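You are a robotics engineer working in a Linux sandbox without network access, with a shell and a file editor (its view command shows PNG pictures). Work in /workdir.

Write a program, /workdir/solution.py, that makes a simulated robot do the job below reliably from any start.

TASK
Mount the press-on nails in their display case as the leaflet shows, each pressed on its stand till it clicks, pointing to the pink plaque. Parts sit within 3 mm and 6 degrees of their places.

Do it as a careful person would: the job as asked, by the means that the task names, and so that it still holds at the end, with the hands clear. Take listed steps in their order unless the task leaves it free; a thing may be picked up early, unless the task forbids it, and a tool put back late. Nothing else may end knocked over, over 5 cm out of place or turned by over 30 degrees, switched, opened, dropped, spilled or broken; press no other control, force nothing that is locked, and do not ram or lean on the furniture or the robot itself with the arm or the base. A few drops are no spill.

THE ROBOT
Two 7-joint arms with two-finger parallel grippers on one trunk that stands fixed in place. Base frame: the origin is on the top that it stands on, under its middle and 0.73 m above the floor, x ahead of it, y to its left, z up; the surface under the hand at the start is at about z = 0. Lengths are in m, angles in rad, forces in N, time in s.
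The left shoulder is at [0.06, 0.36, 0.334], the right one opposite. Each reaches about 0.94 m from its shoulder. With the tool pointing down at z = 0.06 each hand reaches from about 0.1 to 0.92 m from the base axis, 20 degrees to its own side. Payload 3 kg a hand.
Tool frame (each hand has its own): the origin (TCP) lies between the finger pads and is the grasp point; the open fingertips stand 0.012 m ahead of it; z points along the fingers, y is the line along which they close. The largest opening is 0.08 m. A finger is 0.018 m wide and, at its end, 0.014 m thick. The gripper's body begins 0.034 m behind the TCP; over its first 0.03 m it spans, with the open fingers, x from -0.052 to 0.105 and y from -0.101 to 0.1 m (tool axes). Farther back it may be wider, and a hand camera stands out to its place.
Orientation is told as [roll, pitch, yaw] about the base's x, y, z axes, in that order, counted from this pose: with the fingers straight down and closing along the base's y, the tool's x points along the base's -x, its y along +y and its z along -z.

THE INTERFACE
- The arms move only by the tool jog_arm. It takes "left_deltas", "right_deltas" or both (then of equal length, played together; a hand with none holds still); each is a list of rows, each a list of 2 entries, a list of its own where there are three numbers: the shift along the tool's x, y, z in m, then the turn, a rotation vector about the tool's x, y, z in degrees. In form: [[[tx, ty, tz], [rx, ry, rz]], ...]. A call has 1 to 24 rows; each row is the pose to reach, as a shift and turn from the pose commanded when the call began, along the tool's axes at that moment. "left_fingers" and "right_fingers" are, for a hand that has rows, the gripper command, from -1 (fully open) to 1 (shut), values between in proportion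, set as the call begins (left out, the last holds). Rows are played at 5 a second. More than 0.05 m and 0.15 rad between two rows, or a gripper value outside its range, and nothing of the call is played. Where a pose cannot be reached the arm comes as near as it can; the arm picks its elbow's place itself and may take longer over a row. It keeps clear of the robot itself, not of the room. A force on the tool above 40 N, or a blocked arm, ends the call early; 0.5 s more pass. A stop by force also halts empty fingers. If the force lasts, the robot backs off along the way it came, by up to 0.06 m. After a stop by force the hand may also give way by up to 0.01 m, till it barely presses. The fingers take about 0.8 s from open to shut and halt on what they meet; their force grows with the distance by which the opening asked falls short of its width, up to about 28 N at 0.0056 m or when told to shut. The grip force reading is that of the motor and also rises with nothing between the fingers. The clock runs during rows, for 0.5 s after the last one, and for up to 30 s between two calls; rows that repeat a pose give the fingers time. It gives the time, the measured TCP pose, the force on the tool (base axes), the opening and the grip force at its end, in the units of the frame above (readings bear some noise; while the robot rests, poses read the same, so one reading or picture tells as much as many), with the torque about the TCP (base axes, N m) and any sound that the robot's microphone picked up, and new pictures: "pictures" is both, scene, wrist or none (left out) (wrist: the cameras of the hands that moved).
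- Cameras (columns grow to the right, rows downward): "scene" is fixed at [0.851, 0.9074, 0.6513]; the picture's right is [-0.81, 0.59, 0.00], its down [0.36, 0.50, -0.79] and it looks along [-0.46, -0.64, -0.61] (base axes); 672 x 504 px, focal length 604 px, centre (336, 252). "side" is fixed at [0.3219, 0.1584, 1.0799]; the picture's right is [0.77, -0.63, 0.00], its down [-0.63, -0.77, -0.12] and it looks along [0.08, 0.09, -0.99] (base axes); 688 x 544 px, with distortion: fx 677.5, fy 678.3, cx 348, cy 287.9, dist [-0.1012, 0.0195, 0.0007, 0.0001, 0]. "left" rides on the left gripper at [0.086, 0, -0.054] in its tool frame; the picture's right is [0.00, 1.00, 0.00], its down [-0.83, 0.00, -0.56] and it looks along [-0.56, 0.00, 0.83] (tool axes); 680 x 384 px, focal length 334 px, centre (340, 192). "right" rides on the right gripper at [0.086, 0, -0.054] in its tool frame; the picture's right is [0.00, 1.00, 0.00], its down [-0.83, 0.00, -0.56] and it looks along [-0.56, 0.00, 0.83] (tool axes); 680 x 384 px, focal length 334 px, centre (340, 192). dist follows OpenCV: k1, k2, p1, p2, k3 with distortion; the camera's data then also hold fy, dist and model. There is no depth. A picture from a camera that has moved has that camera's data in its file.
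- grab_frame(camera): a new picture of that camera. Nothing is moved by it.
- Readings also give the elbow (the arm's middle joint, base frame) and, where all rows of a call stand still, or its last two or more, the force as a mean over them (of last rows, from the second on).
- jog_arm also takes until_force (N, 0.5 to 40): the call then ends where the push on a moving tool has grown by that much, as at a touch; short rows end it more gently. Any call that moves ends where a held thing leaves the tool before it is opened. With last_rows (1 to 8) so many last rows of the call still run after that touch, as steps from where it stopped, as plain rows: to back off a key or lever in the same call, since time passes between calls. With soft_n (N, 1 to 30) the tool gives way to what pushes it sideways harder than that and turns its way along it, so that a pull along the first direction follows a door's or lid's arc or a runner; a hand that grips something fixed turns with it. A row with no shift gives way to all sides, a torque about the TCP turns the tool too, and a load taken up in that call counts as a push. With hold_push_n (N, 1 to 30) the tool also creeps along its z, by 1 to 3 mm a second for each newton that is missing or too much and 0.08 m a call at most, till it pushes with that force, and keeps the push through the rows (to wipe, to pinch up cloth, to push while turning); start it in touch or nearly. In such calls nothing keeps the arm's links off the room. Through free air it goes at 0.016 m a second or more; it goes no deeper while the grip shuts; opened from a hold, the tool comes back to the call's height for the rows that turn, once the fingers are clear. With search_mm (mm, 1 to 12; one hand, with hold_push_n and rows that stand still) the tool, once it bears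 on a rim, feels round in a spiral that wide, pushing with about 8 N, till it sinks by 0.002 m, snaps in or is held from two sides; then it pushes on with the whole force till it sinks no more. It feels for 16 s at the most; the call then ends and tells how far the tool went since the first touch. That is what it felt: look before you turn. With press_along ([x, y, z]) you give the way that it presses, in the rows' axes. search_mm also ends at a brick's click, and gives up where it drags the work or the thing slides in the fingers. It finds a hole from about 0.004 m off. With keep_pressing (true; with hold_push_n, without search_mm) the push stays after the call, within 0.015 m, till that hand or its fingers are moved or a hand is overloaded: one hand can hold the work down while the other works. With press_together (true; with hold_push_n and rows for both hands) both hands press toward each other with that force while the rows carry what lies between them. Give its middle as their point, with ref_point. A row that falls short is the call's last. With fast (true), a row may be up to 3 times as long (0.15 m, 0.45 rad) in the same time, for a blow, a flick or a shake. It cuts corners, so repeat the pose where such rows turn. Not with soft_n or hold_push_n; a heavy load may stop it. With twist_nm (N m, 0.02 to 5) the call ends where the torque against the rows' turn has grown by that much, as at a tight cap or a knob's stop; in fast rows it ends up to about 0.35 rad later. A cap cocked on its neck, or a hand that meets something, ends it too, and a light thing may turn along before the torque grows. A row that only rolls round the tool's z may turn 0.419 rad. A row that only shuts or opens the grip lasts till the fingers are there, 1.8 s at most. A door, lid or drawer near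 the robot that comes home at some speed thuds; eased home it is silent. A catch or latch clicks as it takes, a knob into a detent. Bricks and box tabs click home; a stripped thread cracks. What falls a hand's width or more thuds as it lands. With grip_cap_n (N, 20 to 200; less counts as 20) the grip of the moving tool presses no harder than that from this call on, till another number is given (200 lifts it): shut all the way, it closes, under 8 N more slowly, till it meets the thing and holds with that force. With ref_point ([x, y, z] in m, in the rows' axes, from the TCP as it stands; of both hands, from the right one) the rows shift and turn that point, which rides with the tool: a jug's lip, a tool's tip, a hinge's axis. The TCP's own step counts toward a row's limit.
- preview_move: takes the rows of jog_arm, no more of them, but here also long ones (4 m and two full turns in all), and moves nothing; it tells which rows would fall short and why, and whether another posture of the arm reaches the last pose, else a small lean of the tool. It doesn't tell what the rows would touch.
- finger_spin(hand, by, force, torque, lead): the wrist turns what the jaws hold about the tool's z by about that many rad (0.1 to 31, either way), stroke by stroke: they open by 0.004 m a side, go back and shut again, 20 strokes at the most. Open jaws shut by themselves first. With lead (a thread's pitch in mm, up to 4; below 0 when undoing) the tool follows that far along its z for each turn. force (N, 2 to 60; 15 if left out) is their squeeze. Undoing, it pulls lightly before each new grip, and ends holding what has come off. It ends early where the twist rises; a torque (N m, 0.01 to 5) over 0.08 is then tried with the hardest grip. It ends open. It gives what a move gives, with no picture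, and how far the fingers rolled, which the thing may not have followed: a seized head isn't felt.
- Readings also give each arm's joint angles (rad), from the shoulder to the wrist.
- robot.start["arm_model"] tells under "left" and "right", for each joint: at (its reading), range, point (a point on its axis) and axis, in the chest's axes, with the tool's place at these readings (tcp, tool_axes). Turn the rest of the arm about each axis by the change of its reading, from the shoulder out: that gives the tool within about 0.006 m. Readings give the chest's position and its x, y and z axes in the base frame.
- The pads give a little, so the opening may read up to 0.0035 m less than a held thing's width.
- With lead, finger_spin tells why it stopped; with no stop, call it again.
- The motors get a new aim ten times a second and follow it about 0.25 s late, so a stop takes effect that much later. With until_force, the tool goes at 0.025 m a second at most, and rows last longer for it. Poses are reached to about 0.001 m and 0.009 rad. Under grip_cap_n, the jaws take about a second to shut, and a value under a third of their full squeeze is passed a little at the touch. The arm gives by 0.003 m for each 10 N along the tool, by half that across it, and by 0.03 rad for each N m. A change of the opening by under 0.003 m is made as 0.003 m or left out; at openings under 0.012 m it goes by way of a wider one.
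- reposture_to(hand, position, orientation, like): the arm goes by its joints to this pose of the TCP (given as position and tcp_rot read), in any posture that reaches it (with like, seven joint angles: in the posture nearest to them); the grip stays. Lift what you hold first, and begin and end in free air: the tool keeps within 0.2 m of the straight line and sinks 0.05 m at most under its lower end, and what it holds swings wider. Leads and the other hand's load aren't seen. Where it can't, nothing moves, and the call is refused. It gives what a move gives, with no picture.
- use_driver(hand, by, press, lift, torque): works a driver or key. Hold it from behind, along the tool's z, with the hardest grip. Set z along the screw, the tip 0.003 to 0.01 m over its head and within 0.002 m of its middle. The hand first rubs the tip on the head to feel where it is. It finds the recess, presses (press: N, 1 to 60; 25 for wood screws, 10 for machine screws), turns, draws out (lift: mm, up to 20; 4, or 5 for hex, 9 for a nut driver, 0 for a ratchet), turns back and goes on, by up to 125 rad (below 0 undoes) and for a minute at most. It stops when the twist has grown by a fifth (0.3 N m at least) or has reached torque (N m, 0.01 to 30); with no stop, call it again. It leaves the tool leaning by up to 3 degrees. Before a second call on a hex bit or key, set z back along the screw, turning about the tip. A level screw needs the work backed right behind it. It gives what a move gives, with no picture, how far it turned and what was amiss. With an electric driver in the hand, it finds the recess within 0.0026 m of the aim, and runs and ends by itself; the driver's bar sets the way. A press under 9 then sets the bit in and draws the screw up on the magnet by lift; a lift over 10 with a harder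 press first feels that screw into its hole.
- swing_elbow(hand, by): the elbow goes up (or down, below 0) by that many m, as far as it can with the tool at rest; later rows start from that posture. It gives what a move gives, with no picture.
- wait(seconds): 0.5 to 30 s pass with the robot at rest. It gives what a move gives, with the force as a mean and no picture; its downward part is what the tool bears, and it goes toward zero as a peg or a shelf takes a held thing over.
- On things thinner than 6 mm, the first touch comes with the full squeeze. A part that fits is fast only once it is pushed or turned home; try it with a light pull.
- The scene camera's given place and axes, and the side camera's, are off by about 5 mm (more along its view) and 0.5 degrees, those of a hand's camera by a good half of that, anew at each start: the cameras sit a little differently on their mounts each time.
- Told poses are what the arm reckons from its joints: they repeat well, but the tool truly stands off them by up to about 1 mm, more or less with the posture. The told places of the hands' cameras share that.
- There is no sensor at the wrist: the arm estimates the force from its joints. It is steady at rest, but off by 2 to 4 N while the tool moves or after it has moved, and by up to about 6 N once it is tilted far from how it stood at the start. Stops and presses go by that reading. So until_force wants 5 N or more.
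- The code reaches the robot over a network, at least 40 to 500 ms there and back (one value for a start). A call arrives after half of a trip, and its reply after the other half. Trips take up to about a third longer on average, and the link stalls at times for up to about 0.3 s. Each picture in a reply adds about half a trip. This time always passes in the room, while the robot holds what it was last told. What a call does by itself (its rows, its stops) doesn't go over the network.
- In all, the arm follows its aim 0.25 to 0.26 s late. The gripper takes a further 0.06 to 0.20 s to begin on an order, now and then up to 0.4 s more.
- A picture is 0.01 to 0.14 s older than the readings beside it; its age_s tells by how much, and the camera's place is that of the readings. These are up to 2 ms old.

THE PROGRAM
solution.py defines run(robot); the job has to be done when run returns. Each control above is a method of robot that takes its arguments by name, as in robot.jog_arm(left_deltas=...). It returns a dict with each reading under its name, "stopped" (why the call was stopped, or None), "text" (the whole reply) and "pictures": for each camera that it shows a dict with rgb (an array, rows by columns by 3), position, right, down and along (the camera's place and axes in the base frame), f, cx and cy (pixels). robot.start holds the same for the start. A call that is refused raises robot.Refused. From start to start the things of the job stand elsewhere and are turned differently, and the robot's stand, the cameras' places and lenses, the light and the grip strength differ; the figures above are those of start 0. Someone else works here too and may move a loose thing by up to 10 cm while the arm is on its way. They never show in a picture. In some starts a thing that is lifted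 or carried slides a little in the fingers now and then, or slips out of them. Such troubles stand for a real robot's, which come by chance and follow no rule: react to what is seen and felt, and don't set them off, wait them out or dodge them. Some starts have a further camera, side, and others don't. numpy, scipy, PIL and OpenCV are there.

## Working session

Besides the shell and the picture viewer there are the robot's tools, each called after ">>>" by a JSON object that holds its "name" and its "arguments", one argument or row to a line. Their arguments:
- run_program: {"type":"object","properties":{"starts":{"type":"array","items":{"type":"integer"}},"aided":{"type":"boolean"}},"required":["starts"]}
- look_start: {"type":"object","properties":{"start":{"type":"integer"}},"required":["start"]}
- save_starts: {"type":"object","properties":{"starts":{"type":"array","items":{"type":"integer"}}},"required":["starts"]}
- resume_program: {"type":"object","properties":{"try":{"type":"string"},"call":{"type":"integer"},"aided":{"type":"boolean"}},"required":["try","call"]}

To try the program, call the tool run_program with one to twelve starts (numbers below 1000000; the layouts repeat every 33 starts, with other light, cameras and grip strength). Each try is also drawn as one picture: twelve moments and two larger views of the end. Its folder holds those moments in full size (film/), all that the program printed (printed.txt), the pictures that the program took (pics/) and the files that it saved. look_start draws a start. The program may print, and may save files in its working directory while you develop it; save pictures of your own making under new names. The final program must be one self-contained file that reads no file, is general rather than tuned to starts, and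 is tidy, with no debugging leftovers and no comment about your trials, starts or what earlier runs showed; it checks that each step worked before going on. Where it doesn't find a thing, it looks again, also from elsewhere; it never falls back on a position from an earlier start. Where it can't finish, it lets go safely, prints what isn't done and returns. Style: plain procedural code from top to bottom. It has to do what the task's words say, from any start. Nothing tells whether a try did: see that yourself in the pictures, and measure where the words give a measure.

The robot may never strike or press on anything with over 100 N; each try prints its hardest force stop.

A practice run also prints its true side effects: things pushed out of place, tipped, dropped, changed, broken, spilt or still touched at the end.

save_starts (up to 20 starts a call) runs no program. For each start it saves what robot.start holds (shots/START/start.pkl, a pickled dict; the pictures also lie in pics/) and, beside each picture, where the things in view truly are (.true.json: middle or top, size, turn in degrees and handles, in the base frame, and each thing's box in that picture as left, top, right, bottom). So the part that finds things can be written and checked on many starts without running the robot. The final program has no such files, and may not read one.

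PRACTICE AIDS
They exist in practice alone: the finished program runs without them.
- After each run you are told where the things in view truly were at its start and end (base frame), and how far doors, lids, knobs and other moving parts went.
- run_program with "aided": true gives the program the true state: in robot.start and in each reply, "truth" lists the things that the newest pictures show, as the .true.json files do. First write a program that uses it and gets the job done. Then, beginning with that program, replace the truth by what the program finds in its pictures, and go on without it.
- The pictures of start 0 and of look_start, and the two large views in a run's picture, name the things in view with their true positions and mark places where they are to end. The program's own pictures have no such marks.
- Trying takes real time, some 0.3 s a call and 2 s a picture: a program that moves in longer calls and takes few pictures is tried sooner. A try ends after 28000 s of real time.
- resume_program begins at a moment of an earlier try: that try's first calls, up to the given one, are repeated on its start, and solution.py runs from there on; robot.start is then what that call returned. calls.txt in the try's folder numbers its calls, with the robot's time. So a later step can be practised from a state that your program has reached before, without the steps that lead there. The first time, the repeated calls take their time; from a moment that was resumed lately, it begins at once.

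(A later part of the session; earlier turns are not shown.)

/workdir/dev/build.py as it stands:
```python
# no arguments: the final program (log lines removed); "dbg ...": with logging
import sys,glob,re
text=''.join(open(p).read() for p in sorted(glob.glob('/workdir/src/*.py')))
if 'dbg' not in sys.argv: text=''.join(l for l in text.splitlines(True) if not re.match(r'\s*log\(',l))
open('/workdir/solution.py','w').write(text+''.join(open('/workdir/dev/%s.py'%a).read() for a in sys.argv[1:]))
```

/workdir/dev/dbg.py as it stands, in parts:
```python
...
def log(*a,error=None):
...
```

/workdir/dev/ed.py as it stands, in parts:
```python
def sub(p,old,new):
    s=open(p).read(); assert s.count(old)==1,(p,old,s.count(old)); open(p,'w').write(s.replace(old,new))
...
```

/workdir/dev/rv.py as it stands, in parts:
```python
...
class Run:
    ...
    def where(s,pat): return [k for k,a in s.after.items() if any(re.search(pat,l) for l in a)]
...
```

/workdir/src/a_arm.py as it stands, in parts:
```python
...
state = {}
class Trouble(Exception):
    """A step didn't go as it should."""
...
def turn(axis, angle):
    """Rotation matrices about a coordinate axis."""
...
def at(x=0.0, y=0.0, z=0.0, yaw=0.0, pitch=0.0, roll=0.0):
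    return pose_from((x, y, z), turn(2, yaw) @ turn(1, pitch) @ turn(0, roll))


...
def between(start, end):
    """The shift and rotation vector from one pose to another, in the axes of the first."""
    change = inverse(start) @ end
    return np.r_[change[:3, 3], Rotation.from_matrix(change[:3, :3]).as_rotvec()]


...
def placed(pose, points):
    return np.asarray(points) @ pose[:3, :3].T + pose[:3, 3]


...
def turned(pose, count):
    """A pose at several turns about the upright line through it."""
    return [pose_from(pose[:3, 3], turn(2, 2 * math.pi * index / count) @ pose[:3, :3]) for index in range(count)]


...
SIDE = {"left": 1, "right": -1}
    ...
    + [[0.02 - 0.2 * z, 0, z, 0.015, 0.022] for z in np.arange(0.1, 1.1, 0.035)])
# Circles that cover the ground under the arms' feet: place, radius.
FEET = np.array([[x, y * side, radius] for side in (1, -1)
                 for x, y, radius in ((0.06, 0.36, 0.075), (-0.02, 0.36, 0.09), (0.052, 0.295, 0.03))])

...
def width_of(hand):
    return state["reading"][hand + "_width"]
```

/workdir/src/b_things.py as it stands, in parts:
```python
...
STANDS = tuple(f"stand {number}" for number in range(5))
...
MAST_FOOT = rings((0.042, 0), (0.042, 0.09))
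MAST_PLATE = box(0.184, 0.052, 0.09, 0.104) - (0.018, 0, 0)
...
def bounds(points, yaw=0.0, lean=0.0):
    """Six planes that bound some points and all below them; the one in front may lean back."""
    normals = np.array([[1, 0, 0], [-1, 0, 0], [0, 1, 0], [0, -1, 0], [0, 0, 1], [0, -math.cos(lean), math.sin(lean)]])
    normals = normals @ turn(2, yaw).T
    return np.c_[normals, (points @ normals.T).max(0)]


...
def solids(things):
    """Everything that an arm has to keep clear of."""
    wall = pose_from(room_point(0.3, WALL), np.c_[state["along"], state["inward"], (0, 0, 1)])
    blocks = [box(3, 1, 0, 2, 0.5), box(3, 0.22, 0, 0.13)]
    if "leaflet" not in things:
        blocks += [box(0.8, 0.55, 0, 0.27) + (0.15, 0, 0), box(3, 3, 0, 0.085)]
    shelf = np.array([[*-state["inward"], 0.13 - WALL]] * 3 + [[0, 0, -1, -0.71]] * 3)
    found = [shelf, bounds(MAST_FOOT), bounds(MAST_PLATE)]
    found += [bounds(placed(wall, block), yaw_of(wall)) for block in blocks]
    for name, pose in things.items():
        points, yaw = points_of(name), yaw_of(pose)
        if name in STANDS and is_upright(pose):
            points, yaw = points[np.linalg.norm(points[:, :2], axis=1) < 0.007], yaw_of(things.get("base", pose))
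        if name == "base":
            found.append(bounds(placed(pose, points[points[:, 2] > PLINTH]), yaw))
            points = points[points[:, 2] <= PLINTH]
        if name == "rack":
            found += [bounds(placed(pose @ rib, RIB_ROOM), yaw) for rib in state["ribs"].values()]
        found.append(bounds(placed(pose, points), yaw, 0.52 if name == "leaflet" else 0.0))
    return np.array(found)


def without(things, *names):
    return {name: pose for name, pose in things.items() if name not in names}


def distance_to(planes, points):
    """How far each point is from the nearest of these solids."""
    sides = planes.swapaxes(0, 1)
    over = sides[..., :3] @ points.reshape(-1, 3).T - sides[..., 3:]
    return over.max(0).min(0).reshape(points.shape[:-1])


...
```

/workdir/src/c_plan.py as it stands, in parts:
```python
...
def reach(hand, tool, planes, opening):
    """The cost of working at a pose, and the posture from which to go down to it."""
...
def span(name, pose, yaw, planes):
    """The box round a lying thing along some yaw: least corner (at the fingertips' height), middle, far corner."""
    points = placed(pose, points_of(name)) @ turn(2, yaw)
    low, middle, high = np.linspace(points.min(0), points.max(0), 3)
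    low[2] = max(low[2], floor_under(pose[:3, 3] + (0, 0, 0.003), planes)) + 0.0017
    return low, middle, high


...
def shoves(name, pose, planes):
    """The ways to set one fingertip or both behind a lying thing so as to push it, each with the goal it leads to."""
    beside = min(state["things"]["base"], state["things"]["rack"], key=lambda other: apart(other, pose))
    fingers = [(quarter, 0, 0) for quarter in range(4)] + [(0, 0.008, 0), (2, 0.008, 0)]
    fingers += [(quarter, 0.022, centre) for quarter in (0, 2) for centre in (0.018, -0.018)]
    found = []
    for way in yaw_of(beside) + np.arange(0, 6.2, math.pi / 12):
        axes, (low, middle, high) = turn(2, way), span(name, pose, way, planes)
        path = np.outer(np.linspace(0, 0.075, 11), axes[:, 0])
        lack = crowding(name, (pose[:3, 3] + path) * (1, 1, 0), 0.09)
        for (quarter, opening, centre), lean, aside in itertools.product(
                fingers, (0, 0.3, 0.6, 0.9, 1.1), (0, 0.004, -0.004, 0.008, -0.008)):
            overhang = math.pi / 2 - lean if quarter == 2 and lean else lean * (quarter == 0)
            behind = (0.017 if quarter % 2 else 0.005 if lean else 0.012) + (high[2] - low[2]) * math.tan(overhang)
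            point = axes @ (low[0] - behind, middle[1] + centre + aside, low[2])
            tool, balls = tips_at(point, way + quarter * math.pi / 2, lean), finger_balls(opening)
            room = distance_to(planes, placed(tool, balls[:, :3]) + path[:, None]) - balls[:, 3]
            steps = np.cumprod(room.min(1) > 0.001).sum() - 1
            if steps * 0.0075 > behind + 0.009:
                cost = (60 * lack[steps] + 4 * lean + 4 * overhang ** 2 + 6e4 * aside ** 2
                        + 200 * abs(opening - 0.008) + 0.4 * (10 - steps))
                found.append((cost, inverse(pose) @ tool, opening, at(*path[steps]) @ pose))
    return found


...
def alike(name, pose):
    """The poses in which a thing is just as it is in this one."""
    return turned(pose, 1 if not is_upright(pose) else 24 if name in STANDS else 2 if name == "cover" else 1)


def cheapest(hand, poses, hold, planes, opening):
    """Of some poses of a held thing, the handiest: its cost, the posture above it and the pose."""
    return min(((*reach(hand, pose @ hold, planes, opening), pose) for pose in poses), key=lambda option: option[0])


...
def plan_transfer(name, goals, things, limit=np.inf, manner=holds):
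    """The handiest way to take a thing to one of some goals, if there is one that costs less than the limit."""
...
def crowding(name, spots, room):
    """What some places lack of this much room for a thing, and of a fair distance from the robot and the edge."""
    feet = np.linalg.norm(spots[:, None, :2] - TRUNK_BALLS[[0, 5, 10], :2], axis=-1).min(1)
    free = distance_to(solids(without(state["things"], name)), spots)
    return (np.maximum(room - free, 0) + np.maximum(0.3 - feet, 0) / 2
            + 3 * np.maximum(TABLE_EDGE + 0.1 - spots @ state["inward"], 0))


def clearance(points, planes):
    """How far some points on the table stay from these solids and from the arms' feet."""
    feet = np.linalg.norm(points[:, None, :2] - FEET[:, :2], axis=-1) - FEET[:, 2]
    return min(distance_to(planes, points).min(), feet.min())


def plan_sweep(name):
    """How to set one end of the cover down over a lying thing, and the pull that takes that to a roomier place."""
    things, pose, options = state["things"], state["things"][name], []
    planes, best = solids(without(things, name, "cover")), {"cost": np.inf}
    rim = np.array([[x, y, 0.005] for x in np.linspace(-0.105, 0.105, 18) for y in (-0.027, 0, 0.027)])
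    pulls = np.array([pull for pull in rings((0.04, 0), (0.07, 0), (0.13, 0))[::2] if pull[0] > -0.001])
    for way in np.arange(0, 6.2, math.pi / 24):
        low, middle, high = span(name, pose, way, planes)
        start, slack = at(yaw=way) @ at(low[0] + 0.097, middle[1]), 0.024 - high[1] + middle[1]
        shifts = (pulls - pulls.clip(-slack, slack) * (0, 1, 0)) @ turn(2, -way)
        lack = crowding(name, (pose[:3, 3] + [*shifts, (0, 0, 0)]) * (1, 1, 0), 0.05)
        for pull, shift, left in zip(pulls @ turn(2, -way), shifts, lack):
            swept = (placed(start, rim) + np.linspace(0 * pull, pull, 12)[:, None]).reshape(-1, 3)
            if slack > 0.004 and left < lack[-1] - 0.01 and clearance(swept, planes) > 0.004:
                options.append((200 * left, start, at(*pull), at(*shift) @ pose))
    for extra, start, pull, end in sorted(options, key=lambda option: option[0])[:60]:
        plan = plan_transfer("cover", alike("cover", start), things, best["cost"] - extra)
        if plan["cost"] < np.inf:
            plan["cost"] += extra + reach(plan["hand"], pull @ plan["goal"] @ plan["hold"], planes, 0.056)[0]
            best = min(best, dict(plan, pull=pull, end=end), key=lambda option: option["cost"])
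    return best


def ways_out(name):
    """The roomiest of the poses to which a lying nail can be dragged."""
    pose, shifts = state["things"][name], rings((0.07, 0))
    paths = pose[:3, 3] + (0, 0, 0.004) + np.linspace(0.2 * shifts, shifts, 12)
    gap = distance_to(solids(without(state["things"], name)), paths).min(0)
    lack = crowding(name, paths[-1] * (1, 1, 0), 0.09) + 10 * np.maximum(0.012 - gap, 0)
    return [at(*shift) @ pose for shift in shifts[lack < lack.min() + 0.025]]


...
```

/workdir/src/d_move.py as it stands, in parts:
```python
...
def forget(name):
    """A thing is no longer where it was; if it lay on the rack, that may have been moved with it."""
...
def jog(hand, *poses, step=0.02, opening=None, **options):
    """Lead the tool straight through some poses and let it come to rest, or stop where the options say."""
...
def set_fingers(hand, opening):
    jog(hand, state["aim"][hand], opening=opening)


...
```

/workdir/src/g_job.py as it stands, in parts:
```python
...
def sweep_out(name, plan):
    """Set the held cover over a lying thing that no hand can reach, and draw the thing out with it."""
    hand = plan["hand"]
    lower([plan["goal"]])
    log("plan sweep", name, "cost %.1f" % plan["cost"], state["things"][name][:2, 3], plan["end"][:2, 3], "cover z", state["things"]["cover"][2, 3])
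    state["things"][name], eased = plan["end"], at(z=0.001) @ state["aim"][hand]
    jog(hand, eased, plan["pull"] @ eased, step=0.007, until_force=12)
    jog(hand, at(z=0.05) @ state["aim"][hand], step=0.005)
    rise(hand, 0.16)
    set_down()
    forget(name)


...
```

View /tmp/v.png

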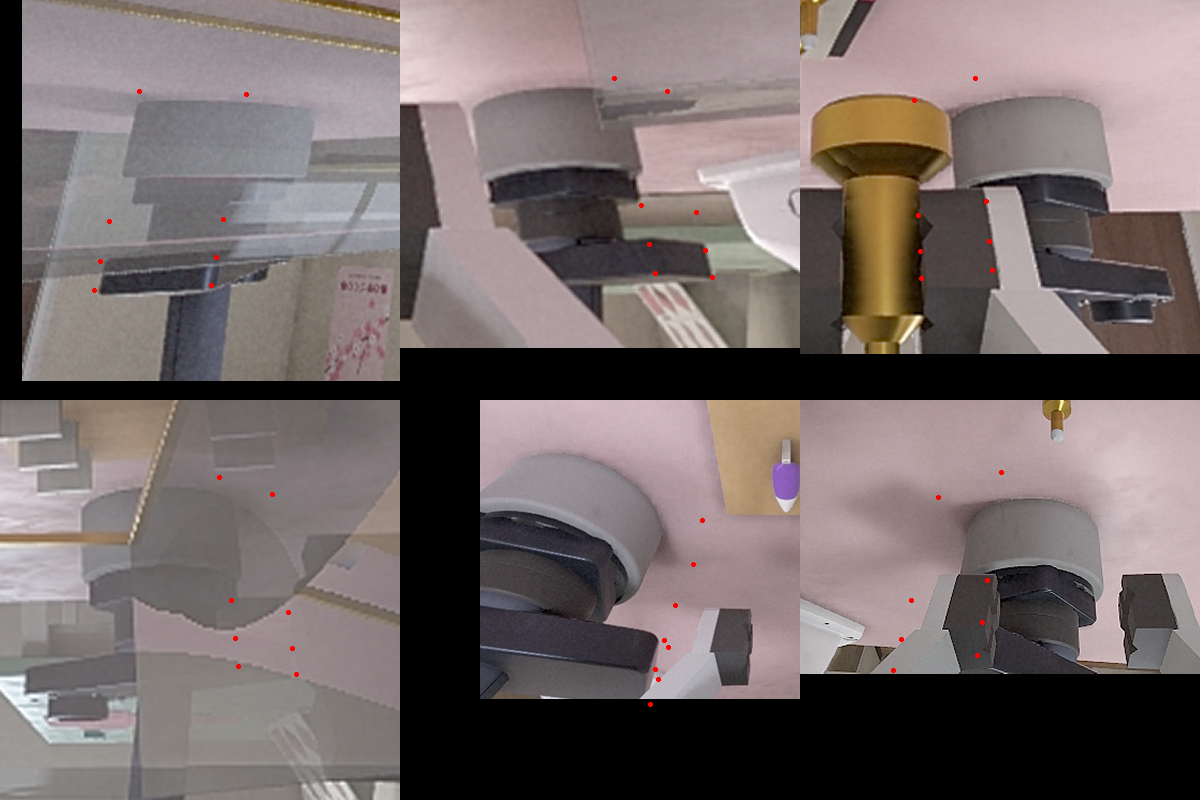

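```bash
cd /workdir; rm -rf old/src_ctx18; cp -r src old/src_ctx18; cat dev/ed.py; cat > /tmp/e.py <<'EOF'
import sys; sys.path.insert(0,'/workdir/dev'); from ed import *
s=open(C).read()
i=s.index('def plan_sweep(name):'); j=s.index('def ways_out(name):')
s=s[:i]+'''def sweeps(name, pose, planes):
    """The ways to set the cover's end down over a lying thing or behind it, each with the direction to go on in."""
    found = []
    for way, side in itertools.product(np.arange(0, 6.2, math.pi / 24), (1, -1)):
        low, middle, high = span(name, pose, way, planes)
        edge, over = (low if side > 0 else high)[1], (0, 0.5, 1, 1.57) if high[1] - low[1] < 0.04 else ()
        settings = [(low[0] + 0.097, edge + 0.02 * side, angle) for angle in over]
        settings += [(x + 0.097, edge - 0.033 * side, 1.57) for x in (low[0], middle[0] + 0.003)]
        settings += [(high[0] + 0.111, middle[1] + y * side, math.pi) for y in (0.005, 0.022)]
        found += [(at(yaw=way) @ at(x, y), turn(2, way + side * angle)[:, 0]) for x, y, angle in settings]
    return found


def plan_sweep(name):
    """How to set the cover down by a lying thing, and the pull that takes that to a roomier place."""
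    things, pose, options = state["things"], state["things"][name], []
    planes, best = solids(without(things, name, "cover")), {"cost": np.inf}
    rim = np.array([[x, y, 0.005] for x in np.linspace(-0.105, 0.105, 18) for y in (-0.027, 0, 0.027)])
    for start, direction in sweeps(name, pose, planes):
        path = np.outer(np.linspace(0, 0.13, 14), direction)
        lack = crowding(name, (pose[:3, 3] + path) * (1, 1, 0), 0.05)
        swept, outside = placed(start, rim) + path[:, None], (abs(between(start, pose)[:2]) > (0.105, 0.027)).any()
        options += [(200 * lack[steps] + 6 * outside, start, at(*path[steps])) for steps in (4, 7, 10, 13)
                    if lack[steps] < lack[0] - 0.005 and clearance(swept[[0, steps]], planes) > 0.004
                    and clearance(swept[:steps], planes[2:]) > 0.004]
    for extra, start, pull in sorted(options, key=lambda option: option[0])[::len(options) // 150 + 1]:
        plan = plan_transfer("cover", alike("cover", start), things, best["cost"] - extra)
        if plan["cost"] < np.inf:
            plan["cost"] += extra + reach(plan["hand"], pull @ plan["goal"] @ plan["hold"], planes, 0.056)[0]
            best = min(best, dict(plan, pull=pull), key=lambda option: option["cost"])
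    return best


'''+s[j:]
open(C,'w').write(s)
sub(C,'''    """How far some points on the table stay from these solids and from the arms' feet."""
    feet = np.linalg.norm(points[:, None, :2] - FEET[:, :2], axis=-1) - FEET[:, 2]''','''    """How far some points on the table stay from these solids and from the robot's feet."""
    feet = np.linalg.norm(points[..., None, :2] - FEET[:, :2], axis=-1) - FEET[:, 2]''')
sub(C,'''            if steps * 0.0075 > behind + 0.009:''','''            if steps * 0.0075 > behind + 0.009 and (lack[steps] < lack[0] or np.linalg.norm(middle[:2]) > 0.12):''')
sub(A,'''# Circles that cover the ground under the arms' feet: place, radius.''','''# Circles that cover the ground under the feet of the arms and the mast: place, radius.''')
sub(A,'''(0.052, 0.295, 0.03))])''','''(0.052, 0.295, 0.03))] + [[0, 0, 0.042]])''')
sub(B,'''    """Everything that an arm has to keep clear of."""''','''    """Everything that an arm has to keep clear of; the first two are the mast's, whose plate overhangs the table."""''')
sub(B,'''    found = [shelf, bounds(MAST_FOOT), bounds(MAST_PLATE)]''','''    found = [bounds(MAST_FOOT), bounds(MAST_PLATE), shelf]''')
sub(G,'''    """Set the held cover over a lying thing that no hand can reach, and draw the thing out with it."""''','''    """Set the held cover down by a lying thing that no hand can reach, and sweep the thing out with it."""''')
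sub(G,'''plan["end"][:2, 3], "cover z"''','''plan["pull"][:2, 3], between(plan["goal"], state["things"][name])[:2], "cover z"''')
sub(G,'''    state["things"][name], eased = plan["end"], at(z=0.001) @ state["aim"][hand]''','''    state["things"][name], eased = plan["pull"] @ state["things"][name], at(z=0.001) @ state["aim"][hand]''')
EOF
python3 /tmp/e.py; python3 dev/build.py dbg; cd dev; (timeout 570 python3 cov3.py 'stand 4' > /tmp/c1.txt 2>&1 &  timeout 570 python3 cov3.py green > /tmp/c2.txt 2>&1; wait); cat /tmp/c1.txt /tmp/c2.txt
```

```text
def sub(p,old,new):
    s=open(p).read(); assert s.count(old)==1,(p,old,s.count(old)); open(p,'w').write(s.replace(old,new))
def cut(p,a,b,new):
    s=open(p).read(); i=s.index(a); j=s.index(b,i); open(p,'w').write(s[:i]+new+s[j:])
A,B,C,D,E,F,G=['/workdir/src/%s.py'%n for n in 'a_arm b_things c_plan d_move e_see f_find g_job'.split()]
([6, 8, 11], np.float32(0.7083443))
-0.06 rrwXwwswr | r.w########  
-0.04 rrX####wr | .rr######### 
-0.01 .rX####w. | ..w######### 
 0.01 .r#####rr | r.w######### 
 0.04 .r#####rr | .rr########  
 0.06 ..wwwXrr. | rrw########w 
 0.08 ..rwwrw.r | r.w########ww
 0.11 ...rr...r | .rww#######ws
 0.13 ...rr.r.. | .r.w#w####wws
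 0.16 ....r.... | ....wwwwwwwsw
 0.18 ......... | ....rwwwwwss.
 0.20 ......... | .r..r..rrrsrr
Counter({'#': 89, '.': 72, 'r': 44, 'w': 40, ' ': 8, 's': 7, 'X': 4}) 448.52435755729675
([6, 8, 11], np.float32(0.7083443))
-0.06 .rwXXwXur | rru########  
-0.04 rrw###Xur | rru########  
-0.01 rr#####ur | rru########  
 0.01 rrw####ur | .rw########  
 0.04 .rw###Xu. | rrw########  
 0.06 .rwwXwwrr | rrw########w 
 0.08 ..uwwwwr. | .rwX#######ww
 0.11 ...rrrr.. | .rww######wwu
 0.13 ......... | rrrww####wwwu
 0.16 ...r..... | .r.ruwwwwwwuu
 0.18 ......... | ....rwwwwwuur
 0.20 ........r | .rr.rrrruuur.
Counter({'#': 80, '.': 58, 'r': 49, 'w': 40, 'u': 19, ' ': 11, 'X': 7}) 434.3724627494812
```

```bash
cd /workdir; cat > /tmp/e.py <<'EOF'
import sys; sys.path.insert(0,'/workdir/dev'); from ed import *
cut(C,'def clearance(points, planes):','def sweeps(','''def feet_gap(points):
    """How far each of some points is from the robot's feet, seen from above."""
    return (np.linalg.norm(points[..., None, :2] - FEET[:, :2], axis=-1) - FEET[:, 2]).min(-1)


def clearance(points, planes):
    """How far some points on the table stay from these solids and from the robot's feet."""
    return min(distance_to(planes, points).min(), feet_gap(points).min())


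''')
sub(C,''' and (lack[steps] < lack[0] or np.linalg.norm(middle[:2]) > 0.12):''',''' and feet[steps] > min(feet[0], 0.06):''')
sub(C,'''        lack = crowding(name, (pose[:3, 3] + path) * (1, 1, 0), 0.09)
''','''        lack, feet = crowding(name, (pose[:3, 3] + path) * (1, 1, 0), 0.09), feet_gap(pose[:3, 3] + path)
''')
EOF
python3 /tmp/e.py; cat > dev/exp_sweep2.py <<'EOF'

# ---- development only: parts are laid down and pushed up to the robot's feet, to practise sweeping them out
_carry=carry; _done=set(); _blocked={}; _skip=set()
def carry(goals):
    held=state['held']; n,hand=held['name'],held['hand']
    if n not in _done and (n in ('red','blue') or n in STANDS and len(state['placed'])>=3) and held['tries']:
        _done.add(n); planes=solids(without(state['things'],n)); rng=np.random.default_rng(len(_done)+int(1e6*sum(state['robot'].start['pictures']['scene']['position']))%99991)
        s=SIDE[state['near']]
        for c,lo,hi in [((0,0),-1,1),((.06,.36*s),-.2,1.7)][::1 if rng.random()<.45 else -1]:
          for r in (.14,.155,.17):
            sp=[np.r_[c+r*np.array([math.cos(b),-s*math.sin(b)]),.005] for b in rng.uniform(lo,hi,5)]
            gs=[g for p in sp if distance_to(planes,p[None])[0]>.035 for g in turned(at(p[0],p[1],.02)@at(pitch=.7*(n in STANDS)),12)]
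            if gs and cheapest(hand,gs,held['hold'],planes,held['opening'])[0]<9:
                g=_carry(gs); jog(hand,g@held['hold']); log('plan DROP',n,r,c)
                state['held']=None; set_fingers(hand,width_of(hand)+.01); forget(n); _blocked[n]=1
                raise Trouble(f'the {n} was laid down (test)')
    return _carry(goals)
_pt=plan_transfer; _ps=plan_sweep; _cr=crowding; _so=sweep_out; _mi=mistakes
def mistakes(name,pose): return 1 if _blocked.get(name) and name in state['things'] else _mi(name,pose)
def plan_transfer(name,*a,**k): return {'cost':np.inf,'name':name} if _blocked.get(name) else _pt(name,*a,**k)
def _near_feet(n,spots,room):
    g=feet_gap(spots); return np.where(np.minimum.accumulate(g)<(.012 if n in STANDS else .005),1,g)
def plan_sweep(name):
    global crowding
    if _blocked.get(name):
        crowding=_near_feet; p=_ps(name); crowding=_cr
        if p['cost']==np.inf: _blocked[name]=0
        return p
    p=_ps(name)
    if p['cost']==np.inf: log('plan no sweep',name,feet_gap(state['things'][name][:3,3]))
    return p
def sweep_out(name,plan):
    if _blocked.get(name): log('plan REVERSE')
    _blocked[name]=0; _so(name,plan)
_steps=steps_left; _missing=missing; _back=back_off
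def steps_left():
    out=[(a,[n for n in b if n not in _skip],c) for a,b,c in _steps()]
    return [s for s in out if s[1] and s[1][0] not in ('white','purple','green','cover')]
def missing(): return [n for n in _missing() if n not in _skip]
def back_off():
    if steps_left():
        ns=[n for n in steps_left()[0][1] if n in _done]
        if ns and not state['held'] and state['setbacks']>8: _skip.add(ns[0]); state['setbacks']=0; log('TROUBLE skipped',ns[0]); raise Trouble('skipped')
    _back()
EOF
python3 dev/build.py dbg exp_sweep2
```

```text
(no output)
```

>>> {"name": "run_program", "arguments": {
  "starts": [748,749,750,751,752,753,754,755,756,757,758,759],
  "aided": true
}}

```text
start 748: the program ran to its end; ended at 1599 s after 805 calls; force stops 4, the hardest at 64 N; side effects: none; picture: runs/071_start748/film.png
truly, at the start (base frame, m): nail display base middle [0.283, -0.225, 0.011], turned 139.0 degrees; nail stand middle [0.128, -0.172, 0.023], turned -17.0 degrees; nail stand middle [0.273, -0.362, 0.023], turned -130.0 degrees; nail stand middle [0.461, -0.381, 0.023], turned 53.0 degrees; nail stand middle [0.03, -0.142, 0.023], turned -7.0 degrees; nail stand middle [0.223, -0.047, 0.023], turned -143.0 degrees; clear cover middle [0.385, -0.078, 0.034], turned -167.0 degrees; red nail tip middle [0.577, -0.267, 0.03], turned -42.0 degrees; blue nail tip middle [0.563, -0.376, 0.03], turned -42.0 degrees; white nail tip middle [0.506, -0.319, 0.03], turned 138.0 degrees; purple nail tip middle [0.612, -0.294, 0.03], turned 138.0 degrees; green nail tip middle [0.533, -0.349, 0.031], turned -42.0 degrees; leaflet middle [0.617, 0.026, 0.133], turned -44.0 degrees; nail drying block middle [0.568, -0.31, 0.016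], turned -42.0 degrees
truly, at the end (base frame, m): nail display base middle [0.311, -0.197, 0.011], turned 151.0 degrees; nail stand middle [0.311, -0.197, 0.037], turned -121.0 degrees; nail stand middle [0.278, -0.179, 0.037], turned 48.0 degrees; nail stand middle [0.377, -0.234, 0.037], turned 69.0 degrees; nail stand middle [0.008, -0.068, 0.007], turned 117.0 degrees; nail stand middle [0.345, -0.215, 0.037], turned -97.0 degrees; clear cover middle [0.411, -0.056, 0.034], turned -23.0 degrees; red nail tip middle [0.019, 0.06, 0.003], turned -160.0 degrees; blue nail tip middle [0.345, -0.214, 0.058], turned 154.0 degrees; white nail tip middle [0.506, -0.319, 0.03], turned 138.0 degrees; purple nail tip middle [0.612, -0.294, 0.03], turned 138.0 degrees; green nail tip middle [0.533, -0.349, 0.031], turned -42.0 degrees; nail drying block middle [0.568, -0.31, 0.016], turned -42.0 degrees; leaflet middle [0.617, 0.026, 0.133], turned -44.0 degrees
calls 805 pics 183 real 1673 cpu 199

start 749: the program ran to its end; ended at 2384 s after 1176 calls; force stops 0; side effects: none; picture: runs/071_start749/film.png
truly, at the start (base frame, m): nail display base middle [0.288, 0.355, 0.011], turned -25.0 degrees; nail stand middle [0.423, 0.45, 0.023], turned 83.0 degrees; nail stand middle [0.479, 0.431, 0.023], turned 16.0 degrees; nail stand middle [0.454, 0.35, 0.023], turned -22.0 degrees; nail stand middle [0.609, 0.431, 0.023], turned -50.0 degrees; nail stand middle [0.505, 0.546, 0.023], turned -39.0 degrees; clear cover middle [0.602, 0.24, 0.034], turned 66.0 degrees; red nail tip middle [0.344, 0.033, 0.03], turned -107.0 degrees; blue nail tip middle [0.24, 0.0, 0.03], turned -107.0 degrees; white nail tip middle [0.266, 0.075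, 0.03], turned 73.0 degrees; purple nail tip middle [0.334, -0.01, 0.03], turned 73.0 degrees; green nail tip middle [0.251, 0.038, 0.031], turned -107.0 degrees; leaflet middle [0.704, 0.043, 0.133], turned -136.0 degrees; nail drying block middle [0.301, 0.023, 0.016], turned -107.0 degrees
truly, at the end (base frame, m): nail display base middle [0.324, 0.355, 0.011], turned -46.0 degrees; nail stand middle [0.298, 0.382, 0.037], turned 69.0 degrees; nail stand middle [0.271, 0.409, 0.037], turned 74.0 degrees; nail stand middle [0.325, 0.355, 0.037], turned 85.0 degrees; nail stand middle [0.378, 0.301, 0.037], turned 58.0 degrees; nail stand middle [0.351, 0.328, 0.037], turned -106.0 degrees; clear cover middle [0.467, 0.171, 0.034], turned 61.0 degrees; red nail tip middle [0.27, 0.408, 0.058], turned -46.0 degrees; blue nail tip middle [0.296, 0.381, 0.058], turned -49.0 degrees; white nail tip middle [0.266, 0.075, 0.03], turned 73.0 degrees; purple nail tip middle [0.334, -0.01, 0.03], turned 73.0 degrees; green nail tip middle [0.251, 0.038, 0.031], turned -107.0 degrees; nail polish bottle middle [0.301, -0.435, 0.037], turned -149.0 degrees; nail polish bottle middle [0.244, -0.541, 0.037], turned -128.0 degrees; nail drying block middle [0.301, 0.023, 0.016], turned -107.0 degrees
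calls 1176 pics 291 real 2411 cpu 306

start 750: the program ran to its end; ended at 1382 s after 703 calls; force stops 1, the hardest at 45 N; side effects: none; picture: runs/071_start750/film.png
truly, at the start (base frame, m): nail display base middle [0.359, 0.228, 0.011], turned -125.0 degrees; nail stand middle [0.373, 0.504, 0.023], turned 95.0 degrees; nail stand middle [0.531, 0.46, 0.023], turned 62.0 degrees; nail stand middle [0.243, 0.263, 0.023], turned -2.0 degrees; nail stand middle [0.449, 0.465, 0.023], turned -140.0 degrees; nail stand middle [0.487, 0.361, 0.023], turned -150.0 degrees; clear cover middle [0.552, 0.242, 0.034], turned 35.0 degrees; red nail tip middle [0.235, 0.037, 0.03], turned -147.0 degrees; blue nail tip middle [0.134, 0.079, 0.03], turned -147.0 degrees; white nail tip middle [0.203, 0.119, 0.03], turned 33.0 degrees; purple nail tip middle [0.2, 0.01, 0.03], turned 33.0 degrees; green nail tip middle [0.167, 0.1, 0.031], turned -147.0 degrees; leaflet middle [0.593, 0.022, 0.133], turned -130.0 degrees; nail drying block middle [0.196, 0.057, 0.016], turned -147.0 degrees
truly, at the end (base frame, m): nail display base middle [0.359, 0.228, 0.011], turned -125.0 degrees; nail stand middle [0.337, 0.197, 0.037], turned 77.0 degrees; nail stand middle [0.314, 0.166, 0.037], turned 133.0 degrees; nail stand middle [0.381, 0.259, 0.037], turned 60.0 degrees; nail stand middle [0.358, 0.228, 0.037], turned -146.0 degrees; nail stand middle [0.403, 0.291, 0.037], turned 25.0 degrees; clear cover middle [0.555, 0.434, 0.034], turned -148.0 degrees; red nail tip middle [0.401, 0.292, 0.058], turned -126.0 degrees; blue nail tip middle [0.38, 0.26, 0.058], turned -125.0 degrees; white nail tip middle [0.245, 0.144, 0.03],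 turned 21.0 degrees; purple nail tip middle [0.219, 0.037, 0.03], turned 21.0 degrees; green nail tip middle [0.206, 0.133, 0.031], turned -159.0 degrees; nail drying block middle [0.225, 0.084, 0.016], turned -159.0 degrees; leaflet middle [0.593, 0.022, 0.133], turned -130.0 degrees
calls 703 pics 159 real 1575 cpu 187

start 751: the program ran to its end; ended at 871 s after 431 calls; force stops 0; side effects: none; picture: runs/071_start751/film.png
truly, at the start (base frame, m): nail display base middle [0.266, 0.337, 0.011], turned 126.0 degrees; nail stand middle [0.635, 0.214, 0.023], turned 31.0 degrees; nail stand middle [0.523, 0.29, 0.023], turned 22.0 degrees; nail stand middle [0.406, 0.417, 0.023], turned -75.0 degrees; nail stand middle [0.562, 0.184, 0.023], turned -52.0 degrees; nail stand middle [0.603, 0.345, 0.023], turned -173.0 degrees; clear cover middle [0.402, 0.118, 0.034], turned 169.0 degrees; red nail tip middle [0.314, -0.022, 0.03], turned -112.0 degrees; blue nail tip middle [0.207, -0.046, 0.03], turned -112.0 degrees; white nail tip middle [0.24, 0.027, 0.03], turned 68.0 degrees; purple nail tip middle [0.3, -0.064, 0.03], turned 68.0 degrees; green nail tip middle [0.222, -0.009, 0.031], turned -112.0 degrees; leaflet middle [0.674, 0.026, 0.133], turned -140.0 degrees; nail drying block middle [0.27, -0.028, 0.016], turned -112.0 degrees
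truly, at the end (base frame, m): nail display base middle [0.295, 0.307, 0.011], turned 102.0 degrees; nail stand middle [0.295, 0.307, 0.037], turned 118.0 degrees; nail stand middle [0.312, 0.233, 0.037], turned 180.0 degrees; nail stand middle [0.287, 0.345, 0.037], turned -78.0 degrees; nail stand middle [0.304, 0.27, 0.037], turned -144.0 degrees; nail stand middle [0.279, 0.382, 0.037], turned -86.0 degrees; clear cover middle [0.495, 0.255, 0.034], turned -10.0 degrees; red nail tip middle [0.314, 0.234, 0.058], turned 103.0 degrees; blue nail tip middle [0.024, 0.06, 0.003], turned 17.0 degrees; white nail tip middle [0.24, 0.027, 0.03], turned 68.0 degrees; purple nail tip middle [0.3, -0.064, 0.03], turned 68.0 degrees; green nail tip middle [0.222, -0.009, 0.031], turned -112.0 degrees; nail drying block middle [0.27, -0.028, 0.016], turned -112.0 degrees; nail polish bottle middle [0.265, -0.47, 0.037], turned -149.0 degrees; nail polish bottle middle [0.209, -0.576, 0.037], turned -128.0 degrees
calls 431 pics 103 real 1013 cpu 115

start 752: the program ran to its end; ended at 2372 s after 935 calls; force stops 1, the hardest at 49 N; side effects: none; picture: runs/071_start752/film.png
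truly, at the start (base frame, m): nail display base middle [0.244, -0.321, 0.011], turned 144.0 degrees; nail stand middle [0.083, -0.156, 0.023], turned 10.0 degrees; nail stand middle [0.362, 0.014, 0.023], turned 136.0 degrees; nail stand middle [0.364, -0.327, 0.023], turned 43.0 degrees; nail stand middle [0.1, -0.242, 0.023], turned 38.0 degrees; nail stand middle [0.3, 0.023, 0.023], turned -117.0 degrees; clear cover middle [0.383, -0.202, 0.034], turned -24.0 degrees; red nail tip middle [0.474, -0.349, 0.03], turned -44.0 degrees; blue nail tip middle [0.456, -0.457, 0.03], turned -44.0 degrees; white nail tip middle [0.401, -0.399, 0.03], turned 136.0 degrees; purple nail tip middle [0.508, -0.377, 0.03], turned 136.0 degrees; green nail tip middle [0.427, -0.429, 0.031], turned -44.0 degrees; leaflet middle [0.7, -0.028, 0.133], turned -43.0 degrees; nail drying block middle [0.463, -0.392, 0.016], turned -44.0 degrees
truly, at the end (base frame, m): nail display base middle [0.272, -0.292, 0.011], turned 120.0 degrees; nail stand middle [0.286, -0.299, 0.027], turned 55.0 degrees; nail stand middle [0.291, -0.325, 0.037], turned -71.0 degrees; nail stand middle [0.31, -0.358, 0.037], turned 87.0 degrees; nail stand middle [0.0, -0.264, 0.023], turned -169.0 degrees; nail stand middle [0.253, -0.259, 0.037], turned -75.0 degrees; clear cover middle [0.281, -0.244, 0.057], turned 53.0 degrees; red nail tip middle [0.311, -0.358, 0.058], turned 118.0 degrees; blue nail tip middle [-0.017, -0.249, 0.003], turned -82.0 degrees; white nail tip middle [0.401, -0.399, 0.03], turned 136.0 degrees; purple nail tip middle [0.508, -0.377, 0.03], turned 136.0 degrees; green nail tip middle [0.427, -0.429, 0.031], turned -44.0 degrees; nail drying block middle [0.463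, -0.392, 0.016], turned -44.0 degrees; nail polish bottle middle [0.371, 0.414, 0.037], turned -41.0 degrees; nail polish bottle middle [0.265, 0.47, 0.037], turned -37.0 degrees; skin lotion bottle middle [0.208, 0.576, 0.07], turned -59.0 degrees
Not done: stand in hole 3, stand in hole 5, blue nail
calls 935 pics 236 real 2678 cpu 678

start 753: the program ran to its end; ended at 1151 s after 589 calls; force stops 0; side effects: none; picture: runs/071_start753/film.png
truly, at the start (base frame, m): nail display base middle [0.298, 0.289, 0.011], turned -155.0 degrees; nail stand middle [0.371, 0.608, 0.023], turned -14.0 degrees; nail stand middle [0.611, 0.53, 0.023], turned 4.0 degrees; nail stand middle [0.48, 0.631, 0.023], turned 170.0 degrees; nail stand middle [0.464, 0.396, 0.023], turned -124.0 degrees; nail stand middle [0.46, 0.57, 0.023], turned 53.0 degrees; clear cover middle [0.465, 0.226, 0.034], turned 76.0 degrees; red nail tip middle [0.234, 0.089, 0.03], turned -121.0 degrees; blue nail tip middle [0.125, 0.082, 0.03], turned -121.0 degrees; white nail tip middle [0.169, 0.149, 0.03], turned 59.0 degrees; purple nail tip middle [0.214, 0.049, 0.03], turned 59.0 degrees; green nail tip middle [0.145, 0.116, 0.031], turned -121.0 degrees; leaflet middle [0.606, -0.018, 0.133], turned -133.0 degrees
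truly, at the end (base frame, m): nail display base middle [0.326, 0.261, 0.011], turned -142.0 degrees; nail stand middle [0.325, 0.26, 0.037], turned -96.0 degrees; nail stand middle [0.296, 0.238, 0.037], turned 123.0 degrees; nail stand middle [0.265, 0.214, 0.037], turned 43.0 degrees; nail stand middle [0.386, 0.307, 0.037], turned -178.0 degrees; nail stand middle [0.356, 0.284, 0.037], turned -57.0 degrees; clear cover middle [0.608, 0.367, 0.034], turned 46.0 degrees; red nail tip middle [0.385, 0.309, 0.058], turned -142.0 degrees; blue nail tip middle [0.355, 0.286, 0.058], turned -143.0 degrees; white nail tip middle [0.169, 0.149, 0.03], turned 59.0 degrees; purple nail tip middle [0.214, 0.049, 0.03], turned 59.0 degrees; green nail tip middle [0.145, 0.116, 0.031], turned -121.0 degrees; nail drying block middle [0.19, 0.09, 0.016], turned -121.0 degrees; leaflet middle [0.606, -0.018, 0.133], turned -133.0 degrees
calls 589 pics 132 real 1381 cpu 160

start 754: the program ran to its end; ended at 1142 s after 585 calls; force stops 0; side effects: none; picture: runs/071_start754/film.png
truly, at the start (base frame, m): nail display base middle [0.191, 0.25, 0.011], turned 47.0 degrees; nail stand middle [0.353, 0.456, 0.023], turned -101.0 degrees; nail stand middle [0.426, 0.378, 0.023], turned -163.0 degrees; nail stand middle [0.256, 0.163, 0.023], turned 154.0 degrees; nail stand middle [0.57, 0.443, 0.023], turned 126.0 degrees; nail stand middle [0.336, 0.323, 0.023], turned 163.0 degrees; clear cover middle [0.526, 0.195, 0.034], turned 44.0 degrees; red nail tip middle [0.216, -0.055, 0.03], turned -148.0 degrees; blue nail tip middle [0.115, -0.012, 0.03], turned -148.0 degrees; white nail tip middle [0.185, 0.028, 0.03], turned 32.0 degrees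; purple nail tip middle [0.181, -0.082, 0.03], turned 32.0 degrees; green nail tip middle [0.149, 0.009, 0.031], turned -148.0 degrees; leaflet middle [0.601, 0.01, 0.133], turned -144.0 degrees
truly, at the end (base frame, m): nail display base middle [0.218, 0.224, 0.011], turned 49.0 degrees; nail stand middle [0.243, 0.254, 0.037], turned 12.0 degrees; nail stand middle [0.218, 0.225, 0.037], turned -69.0 degrees; nail stand middle [0.168, 0.167, 0.037], turned 177.0 degrees; nail stand middle [0.269, 0.282, 0.037], turned 83.0 degrees; nail stand middle [0.193, 0.197, 0.037], turned -116.0 degrees; clear cover middle [0.637, 0.454, 0.034], turned 86.0 degrees; red nail tip middle [0.17, 0.166, 0.058], turned 49.0 degrees; blue nail tip middle [0.194, 0.195, 0.058], turned 49.0 degrees; white nail tip middle [0.211, 0.029, 0.03], turned 45.0 degrees; purple nail tip middle [0.23, -0.079, 0.03], turned 45.0 degrees; green nail tip middle [0.18, 0.003, 0.031], turned -135.0 degrees; nail drying block middle [0.216, -0.034, 0.016], turned -135.0 degrees
calls 585 pics 128 real 1422 cpu 187

start 755: the program ran to its end; ended at 1462 s after 702 calls; force stops 0; side effects: none; picture: runs/071_start755/film.png
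truly, at the start (base frame, m): nail display base middle [0.446, 0.242, 0.011], turned -29.0 degrees; nail stand middle [0.536, 0.472, 0.023], turned 82.0 degrees; nail stand middle [0.486, 0.417, 0.023], turned -175.0 degrees; nail stand middle [0.254, 0.283, 0.023], turned -132.0 degrees; nail stand middle [0.567, 0.34, 0.023], turned 104.0 degrees; nail stand middle [0.435, 0.435, 0.023], turned 13.0 degrees; clear cover middle [0.311, 0.009, 0.034], turned -135.0 degrees; red nail tip middle [0.196, 0.047, 0.03], turned -172.0 degrees; blue nail tip middle [0.122, 0.127, 0.03], turned -172.0 degrees; white nail tip middle [0.202, 0.135, 0.03], turned 8.0 degrees; purple nail tip middle [0.153, 0.037, 0.03], turned 8.0 degrees; green nail tip middle [0.162, 0.133, 0.031], turned -172.0 degrees; leaflet middle [0.696, 0.108, 0.133], turned -123.0 degrees; nail drying block middle [0.169, 0.082, 0.016], turned -172.0 degrees
truly, at the end (base frame, m): nail display base middle [0.446, 0.243, 0.011], turned -29.0 degrees; nail stand middle [0.104, 0.005, 0.007], turned 126.0 degrees; nail stand middle [0.379, 0.279, 0.037], turned -129.0 degrees; nail stand middle [0.086, 0.0, 0.007], turned 80.0 degrees; nail stand middle [0.412, 0.261, 0.037], turned -135.0 degrees; nail stand middle [0.446, 0.243, 0.037], turned -76.0 degrees; clear cover middle [0.495, 0.425, 0.034], turned 135.0 degrees; red nail tip middle [0.378, 0.278, 0.058], turned -31.0 degrees; blue nail tip middle [0.412, 0.259, 0.058], turned -27.0 degrees; white nail tip middle [0.203, 0.137, 0.03], turned 8.0 degrees; purple nail tip middle [0.154, 0.04, 0.03], turned 8.0 degrees; green nail tip middle [0.163, 0.135, 0.031], turned -172.0 degrees; nail polish bottle middle [0.265, -0.4, 0.037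], turned -149.0 degrees; leaflet middle [0.696, 0.108, 0.133], turned -123.0 degrees; nail drying block middle [0.17, 0.084, 0.016], turned -172.0 degrees; nail polish bottle middle [0.209, -0.506, 0.037], turned -128.0 degrees
calls 702 pics 201 real 1697 cpu 264

start 756: the program ran to its end; ended at 1453 s after 703 calls; force stops 0; side effects: none; picture: runs/071_start756/film.png
truly, at the start (base frame, m): nail display base middle [0.312, 0.002, 0.011], turned -77.0 degrees; nail stand middle [0.299, -0.174, 0.023], turned 78.0 degrees; nail stand middle [0.226, -0.154, 0.023], turned 4.0 degrees; nail stand middle [0.123, -0.154, 0.023], turned -104.0 degrees; nail stand middle [0.104, 0.0, 0.023], turned -84.0 degrees; nail stand middle [0.167, -0.225, 0.023], turned 169.0 degrees; clear cover middle [0.496, -0.188, 0.034], turned 137.0 degrees; red nail tip middle [0.51, -0.344, 0.03], turned -50.0 degrees; blue nail tip middle [0.481, -0.449, 0.03], turned -50.0 degrees; white nail tip middle [0.432, -0.386, 0.03], turned 130.0 degrees; purple nail tip middle [0.541, -0.375, 0.03], turned 130.0 degrees; green nail tip middle [0.455, -0.418, 0.031], turned -50.0 degrees; leaflet middle [0.688, -0.016, 0.133], turned -50.0 degrees; nail drying block middle [0.495, -0.385, 0.016], turned -50.0 degrees
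truly, at the end (base frame, m): nail display base middle [0.312, 0.002, 0.011], turned -77.0 degrees; nail stand middle [0.304, 0.039, 0.037], turned 105.0 degrees; nail stand middle [0.295, 0.076, 0.037], turned 136.0 degrees; nail stand middle [0.311, 0.002, 0.037], turned -91.0 degrees; nail stand middle [0.328, -0.072, 0.037], turned -73.0 degrees; nail stand middle [0.32, -0.035, 0.037], turned 52.0 degrees; clear cover middle [0.496, -0.142, 0.034], turned 167.0 degrees; red nail tip middle [-0.011, 0.063, 0.003], turned 170.0 degrees; blue nail tip middle [0.302, 0.039, 0.058], turned -79.0 degrees; white nail tip middle [0.432, -0.386, 0.03], turned 130.0 degrees; purple nail tip middle [0.541, -0.375, 0.03], turned 130.0 degrees; green nail tip middle [0.455, -0.418, 0.031], turned -50.0 degrees; nail polish bottle middle [0.371, 0.414, 0.037], turned -41.0 degrees; nail polish bottle middle [0.265, 0.47, 0.037], turned -37.0 degrees; skin lotion bottle middle [0.208, 0.576, 0.07], turned -59.0 degrees; leaflet middle [0.688, -0.016, 0.133], turned -50.0 degrees
calls 703 pics 154 real 1455 cpu 133

start 757: the program ran to its end; ended at 1732 s after 719 calls; force stops 0; side effects: none; picture: runs/071_start757/film.png
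truly, at the start (base frame, m): nail display base middle [0.269, -0.315, 0.011], turned -127.0 degrees; nail stand middle [0.207, -0.168, 0.023], turned -12.0 degrees; nail stand middle [0.12, -0.089, 0.023], turned -46.0 degrees; nail stand middle [0.131, -0.201, 0.023], turned -78.0 degrees; nail stand middle [0.196, -0.254, 0.023], turned 153.0 degrees; nail stand middle [0.334, -0.122, 0.023], turned -155.0 degrees; clear cover middle [0.444, -0.108, 0.034], turned 145.0 degrees; red nail tip middle [0.503, -0.427, 0.03], turned -70.0 degrees; blue nail tip middle [0.439, -0.516, 0.03], turned -70.0 degrees; white nail tip middle [0.416, -0.44, 0.03], turned 110.0 degrees; purple nail tip middle [0.521, -0.468, 0.03], turned 110.0 degrees; green nail tip middle [0.426, -0.478, 0.031], turned -70.0 degrees; leaflet middle [0.573, 0.124, 0.133], turned -50.0 degrees; nail drying block middle [0.475, -0.461, 0.016], turned -70.0 degrees
truly, at the end (base frame, m): nail display base middle [0.306, -0.316, 0.011], turned -106.0 degrees; nail stand middle [0.327, -0.242, 0.037], turned 48.0 degrees; nail stand middle [0.317, -0.279, 0.037], turned 73.0 degrees; nail stand middle [0.306, -0.315, 0.037], turned -63.0 degrees; nail stand middle [0.071, -0.034, 0.007], turned 146.0 degrees; nail stand middle [0.415, -0.002, 0.023], turned 24.0 degrees; clear cover middle [0.522, -0.228, 0.034], turned 55.0 degrees; red nail tip middle [0.503, -0.427, 0.03], turned -70.0 degrees; blue nail tip middle [0.439, -0.516, 0.03], turned -70.0 degrees; white nail tip middle [0.416, -0.44, 0.03], turned 110.0 degrees; purple nail tip middle [0.521, -0.468, 0.03], turned 110.0 degrees; green nail tip middle [0.426, -0.478, 0.031], turned -70.0 degrees; nail drying block middle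 [0.475, -0.461, 0.016], turned -70.0 degrees; nail polish bottle middle [0.265, 0.47, 0.037], turned -37.0 degrees; skin lotion bottle middle [0.208, 0.576, 0.07], turned -59.0 degrees; leaflet middle [0.573, 0.124, 0.133], turned -50.0 degrees
Not done: stand in hole 4, stand in hole 5, red nail, blue nail
calls 719 pics 191 real 2024 cpu 484

start 758: the program ran to its end; ended at 1392 s after 678 calls; force stops 0; side effects: none; picture: runs/071_start758/film.png
truly, at the start (base frame, m): nail display base middle [0.349, 0.226, 0.011], turned 41.0 degrees; nail stand middle [0.489, 0.343, 0.023], turned -16.0 degrees; nail stand middle [0.247, 0.304, 0.023], turned -47.0 degrees; nail stand middle [0.379, 0.403, 0.023], turned 137.0 degrees; nail stand middle [0.353, 0.335, 0.023], turned -42.0 degrees; nail stand middle [0.456, 0.218, 0.023], turned -38.0 degrees; clear cover middle [0.482, 0.078, 0.034], turned 27.0 degrees; red nail tip middle [0.269, -0.055, 0.03], turned -148.0 degrees; blue nail tip middle [0.17, -0.011, 0.03], turned -148.0 degrees; white nail tip middle [0.239, 0.028, 0.03], turned 32.0 degrees; purple nail tip middle [0.234, -0.081, 0.03], turned 32.0 degrees; green nail tip middle [0.204, 0.01, 0.031], turned -148.0 degrees; leaflet middle [0.635, -0.033, 0.133], turned -136.0 degrees; nail drying block middle [0.231, -0.034, 0.016], turned -148.0 degrees
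truly, at the end (base frame, m): nail display base middle [0.349, 0.226, 0.011], turned 41.0 degrees; nail stand middle [0.35, 0.226, 0.037], turned -19.0 degrees; nail stand middle [0.407, 0.276, 0.037], turned 154.0 degrees; nail stand middle [0.378, 0.251, 0.037], turned 47.0 degrees; nail stand middle [0.32, 0.201, 0.037], turned -16.0 degrees; nail stand middle [0.292, 0.177, 0.037], turned -147.0 degrees; clear cover middle [0.495, 0.142, 0.034], turned 177.0 degrees; red nail tip middle [0.011, 0.237, 0.003], turned 60.0 degrees; blue nail tip middle [0.081, -0.026, 0.003], turned -47.0 degrees; white nail tip middle [0.239, 0.028, 0.03], turned 32.0 degrees; purple nail tip middle [0.234, -0.081, 0.03], turned 32.0 degrees; green nail tip middle [0.204, 0.01, 0.031], turned -148.0 degrees; nail drying block middle [0.231, -0.034, 0.016], turned -148.0 degrees; nail polish bottle middle [0.265, -0.47, 0.037], turned -149.0 degrees; leaflet middle [0.635, -0.033, 0.133], turned -136.0 degrees; nail polish bottle middle [0.209, -0.576, 0.037], turned -128.0 degrees
calls 678 pics 169 real 1640 cpu 293

start 759: the program ran to its end; ended at 1411 s after 766 calls; force stops 1, the hardest at 40 N; side effects: none; picture: runs/071_start759/film.png
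truly, at the start (base frame, m): nail display base middle [0.269, 0.308, 0.011], turned -54.0 degrees; nail stand middle [0.462, 0.322, 0.023], turned -122.0 degrees; nail stand middle [0.359, 0.427, 0.023], turned 34.0 degrees; nail stand middle [0.542, 0.377, 0.023], turned -155.0 degrees; nail stand middle [0.61, 0.488, 0.023], turned 155.0 degrees; nail stand middle [0.391, 0.106, 0.023], turned -98.0 degrees; clear cover middle [0.47, 0.231, 0.034], turned -138.0 degrees; red nail tip middle [0.136, 0.153, 0.03], turned -137.0 degrees; blue nail tip middle [0.029, 0.176, 0.03], turned -137.0 degrees; white nail tip middle [0.09, 0.229, 0.03], turned 43.0 degrees; purple nail tip middle [0.107, 0.12, 0.03], turned 43.0 degrees; green nail tip middle [0.059, 0.204, 0.031], turned -137.0 degrees; leaflet middle [0.703, 0.091, 0.133], turned -146.0 degrees
truly, at the end (base frame, m): nail display base middle [0.297, 0.28, 0.011], turned -78.0 degrees; nail stand middle [0.289, 0.317, 0.037], turned 10.0 degrees; nail stand middle [0.281, 0.355, 0.037], turned 133.0 degrees; nail stand middle [0.306, 0.243, 0.037], turned -68.0 degrees; nail stand middle [0.313, 0.206, 0.037], turned -151.0 degrees; nail stand middle [0.297, 0.28, 0.037], turned -73.0 degrees; clear cover middle [0.507, 0.313, 0.027], turned -116.0 degrees; red nail tip middle [0.28, 0.354, 0.058], turned -78.0 degrees; blue nail tip middle [0.287, 0.317, 0.058], turned -76.0 degrees; white nail tip middle [0.09, 0.229, 0.03], turned 43.0 degrees; purple nail tip middle [0.107, 0.12, 0.03], turned 43.0 degrees; green nail tip middle [0.059, 0.204, 0.031], turned -137.0 degrees; nail drying block middle [0.094, 0.166, 0.016], turned -137.0 degrees
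calls 766 pics 175 real 1534 cpu 148
```

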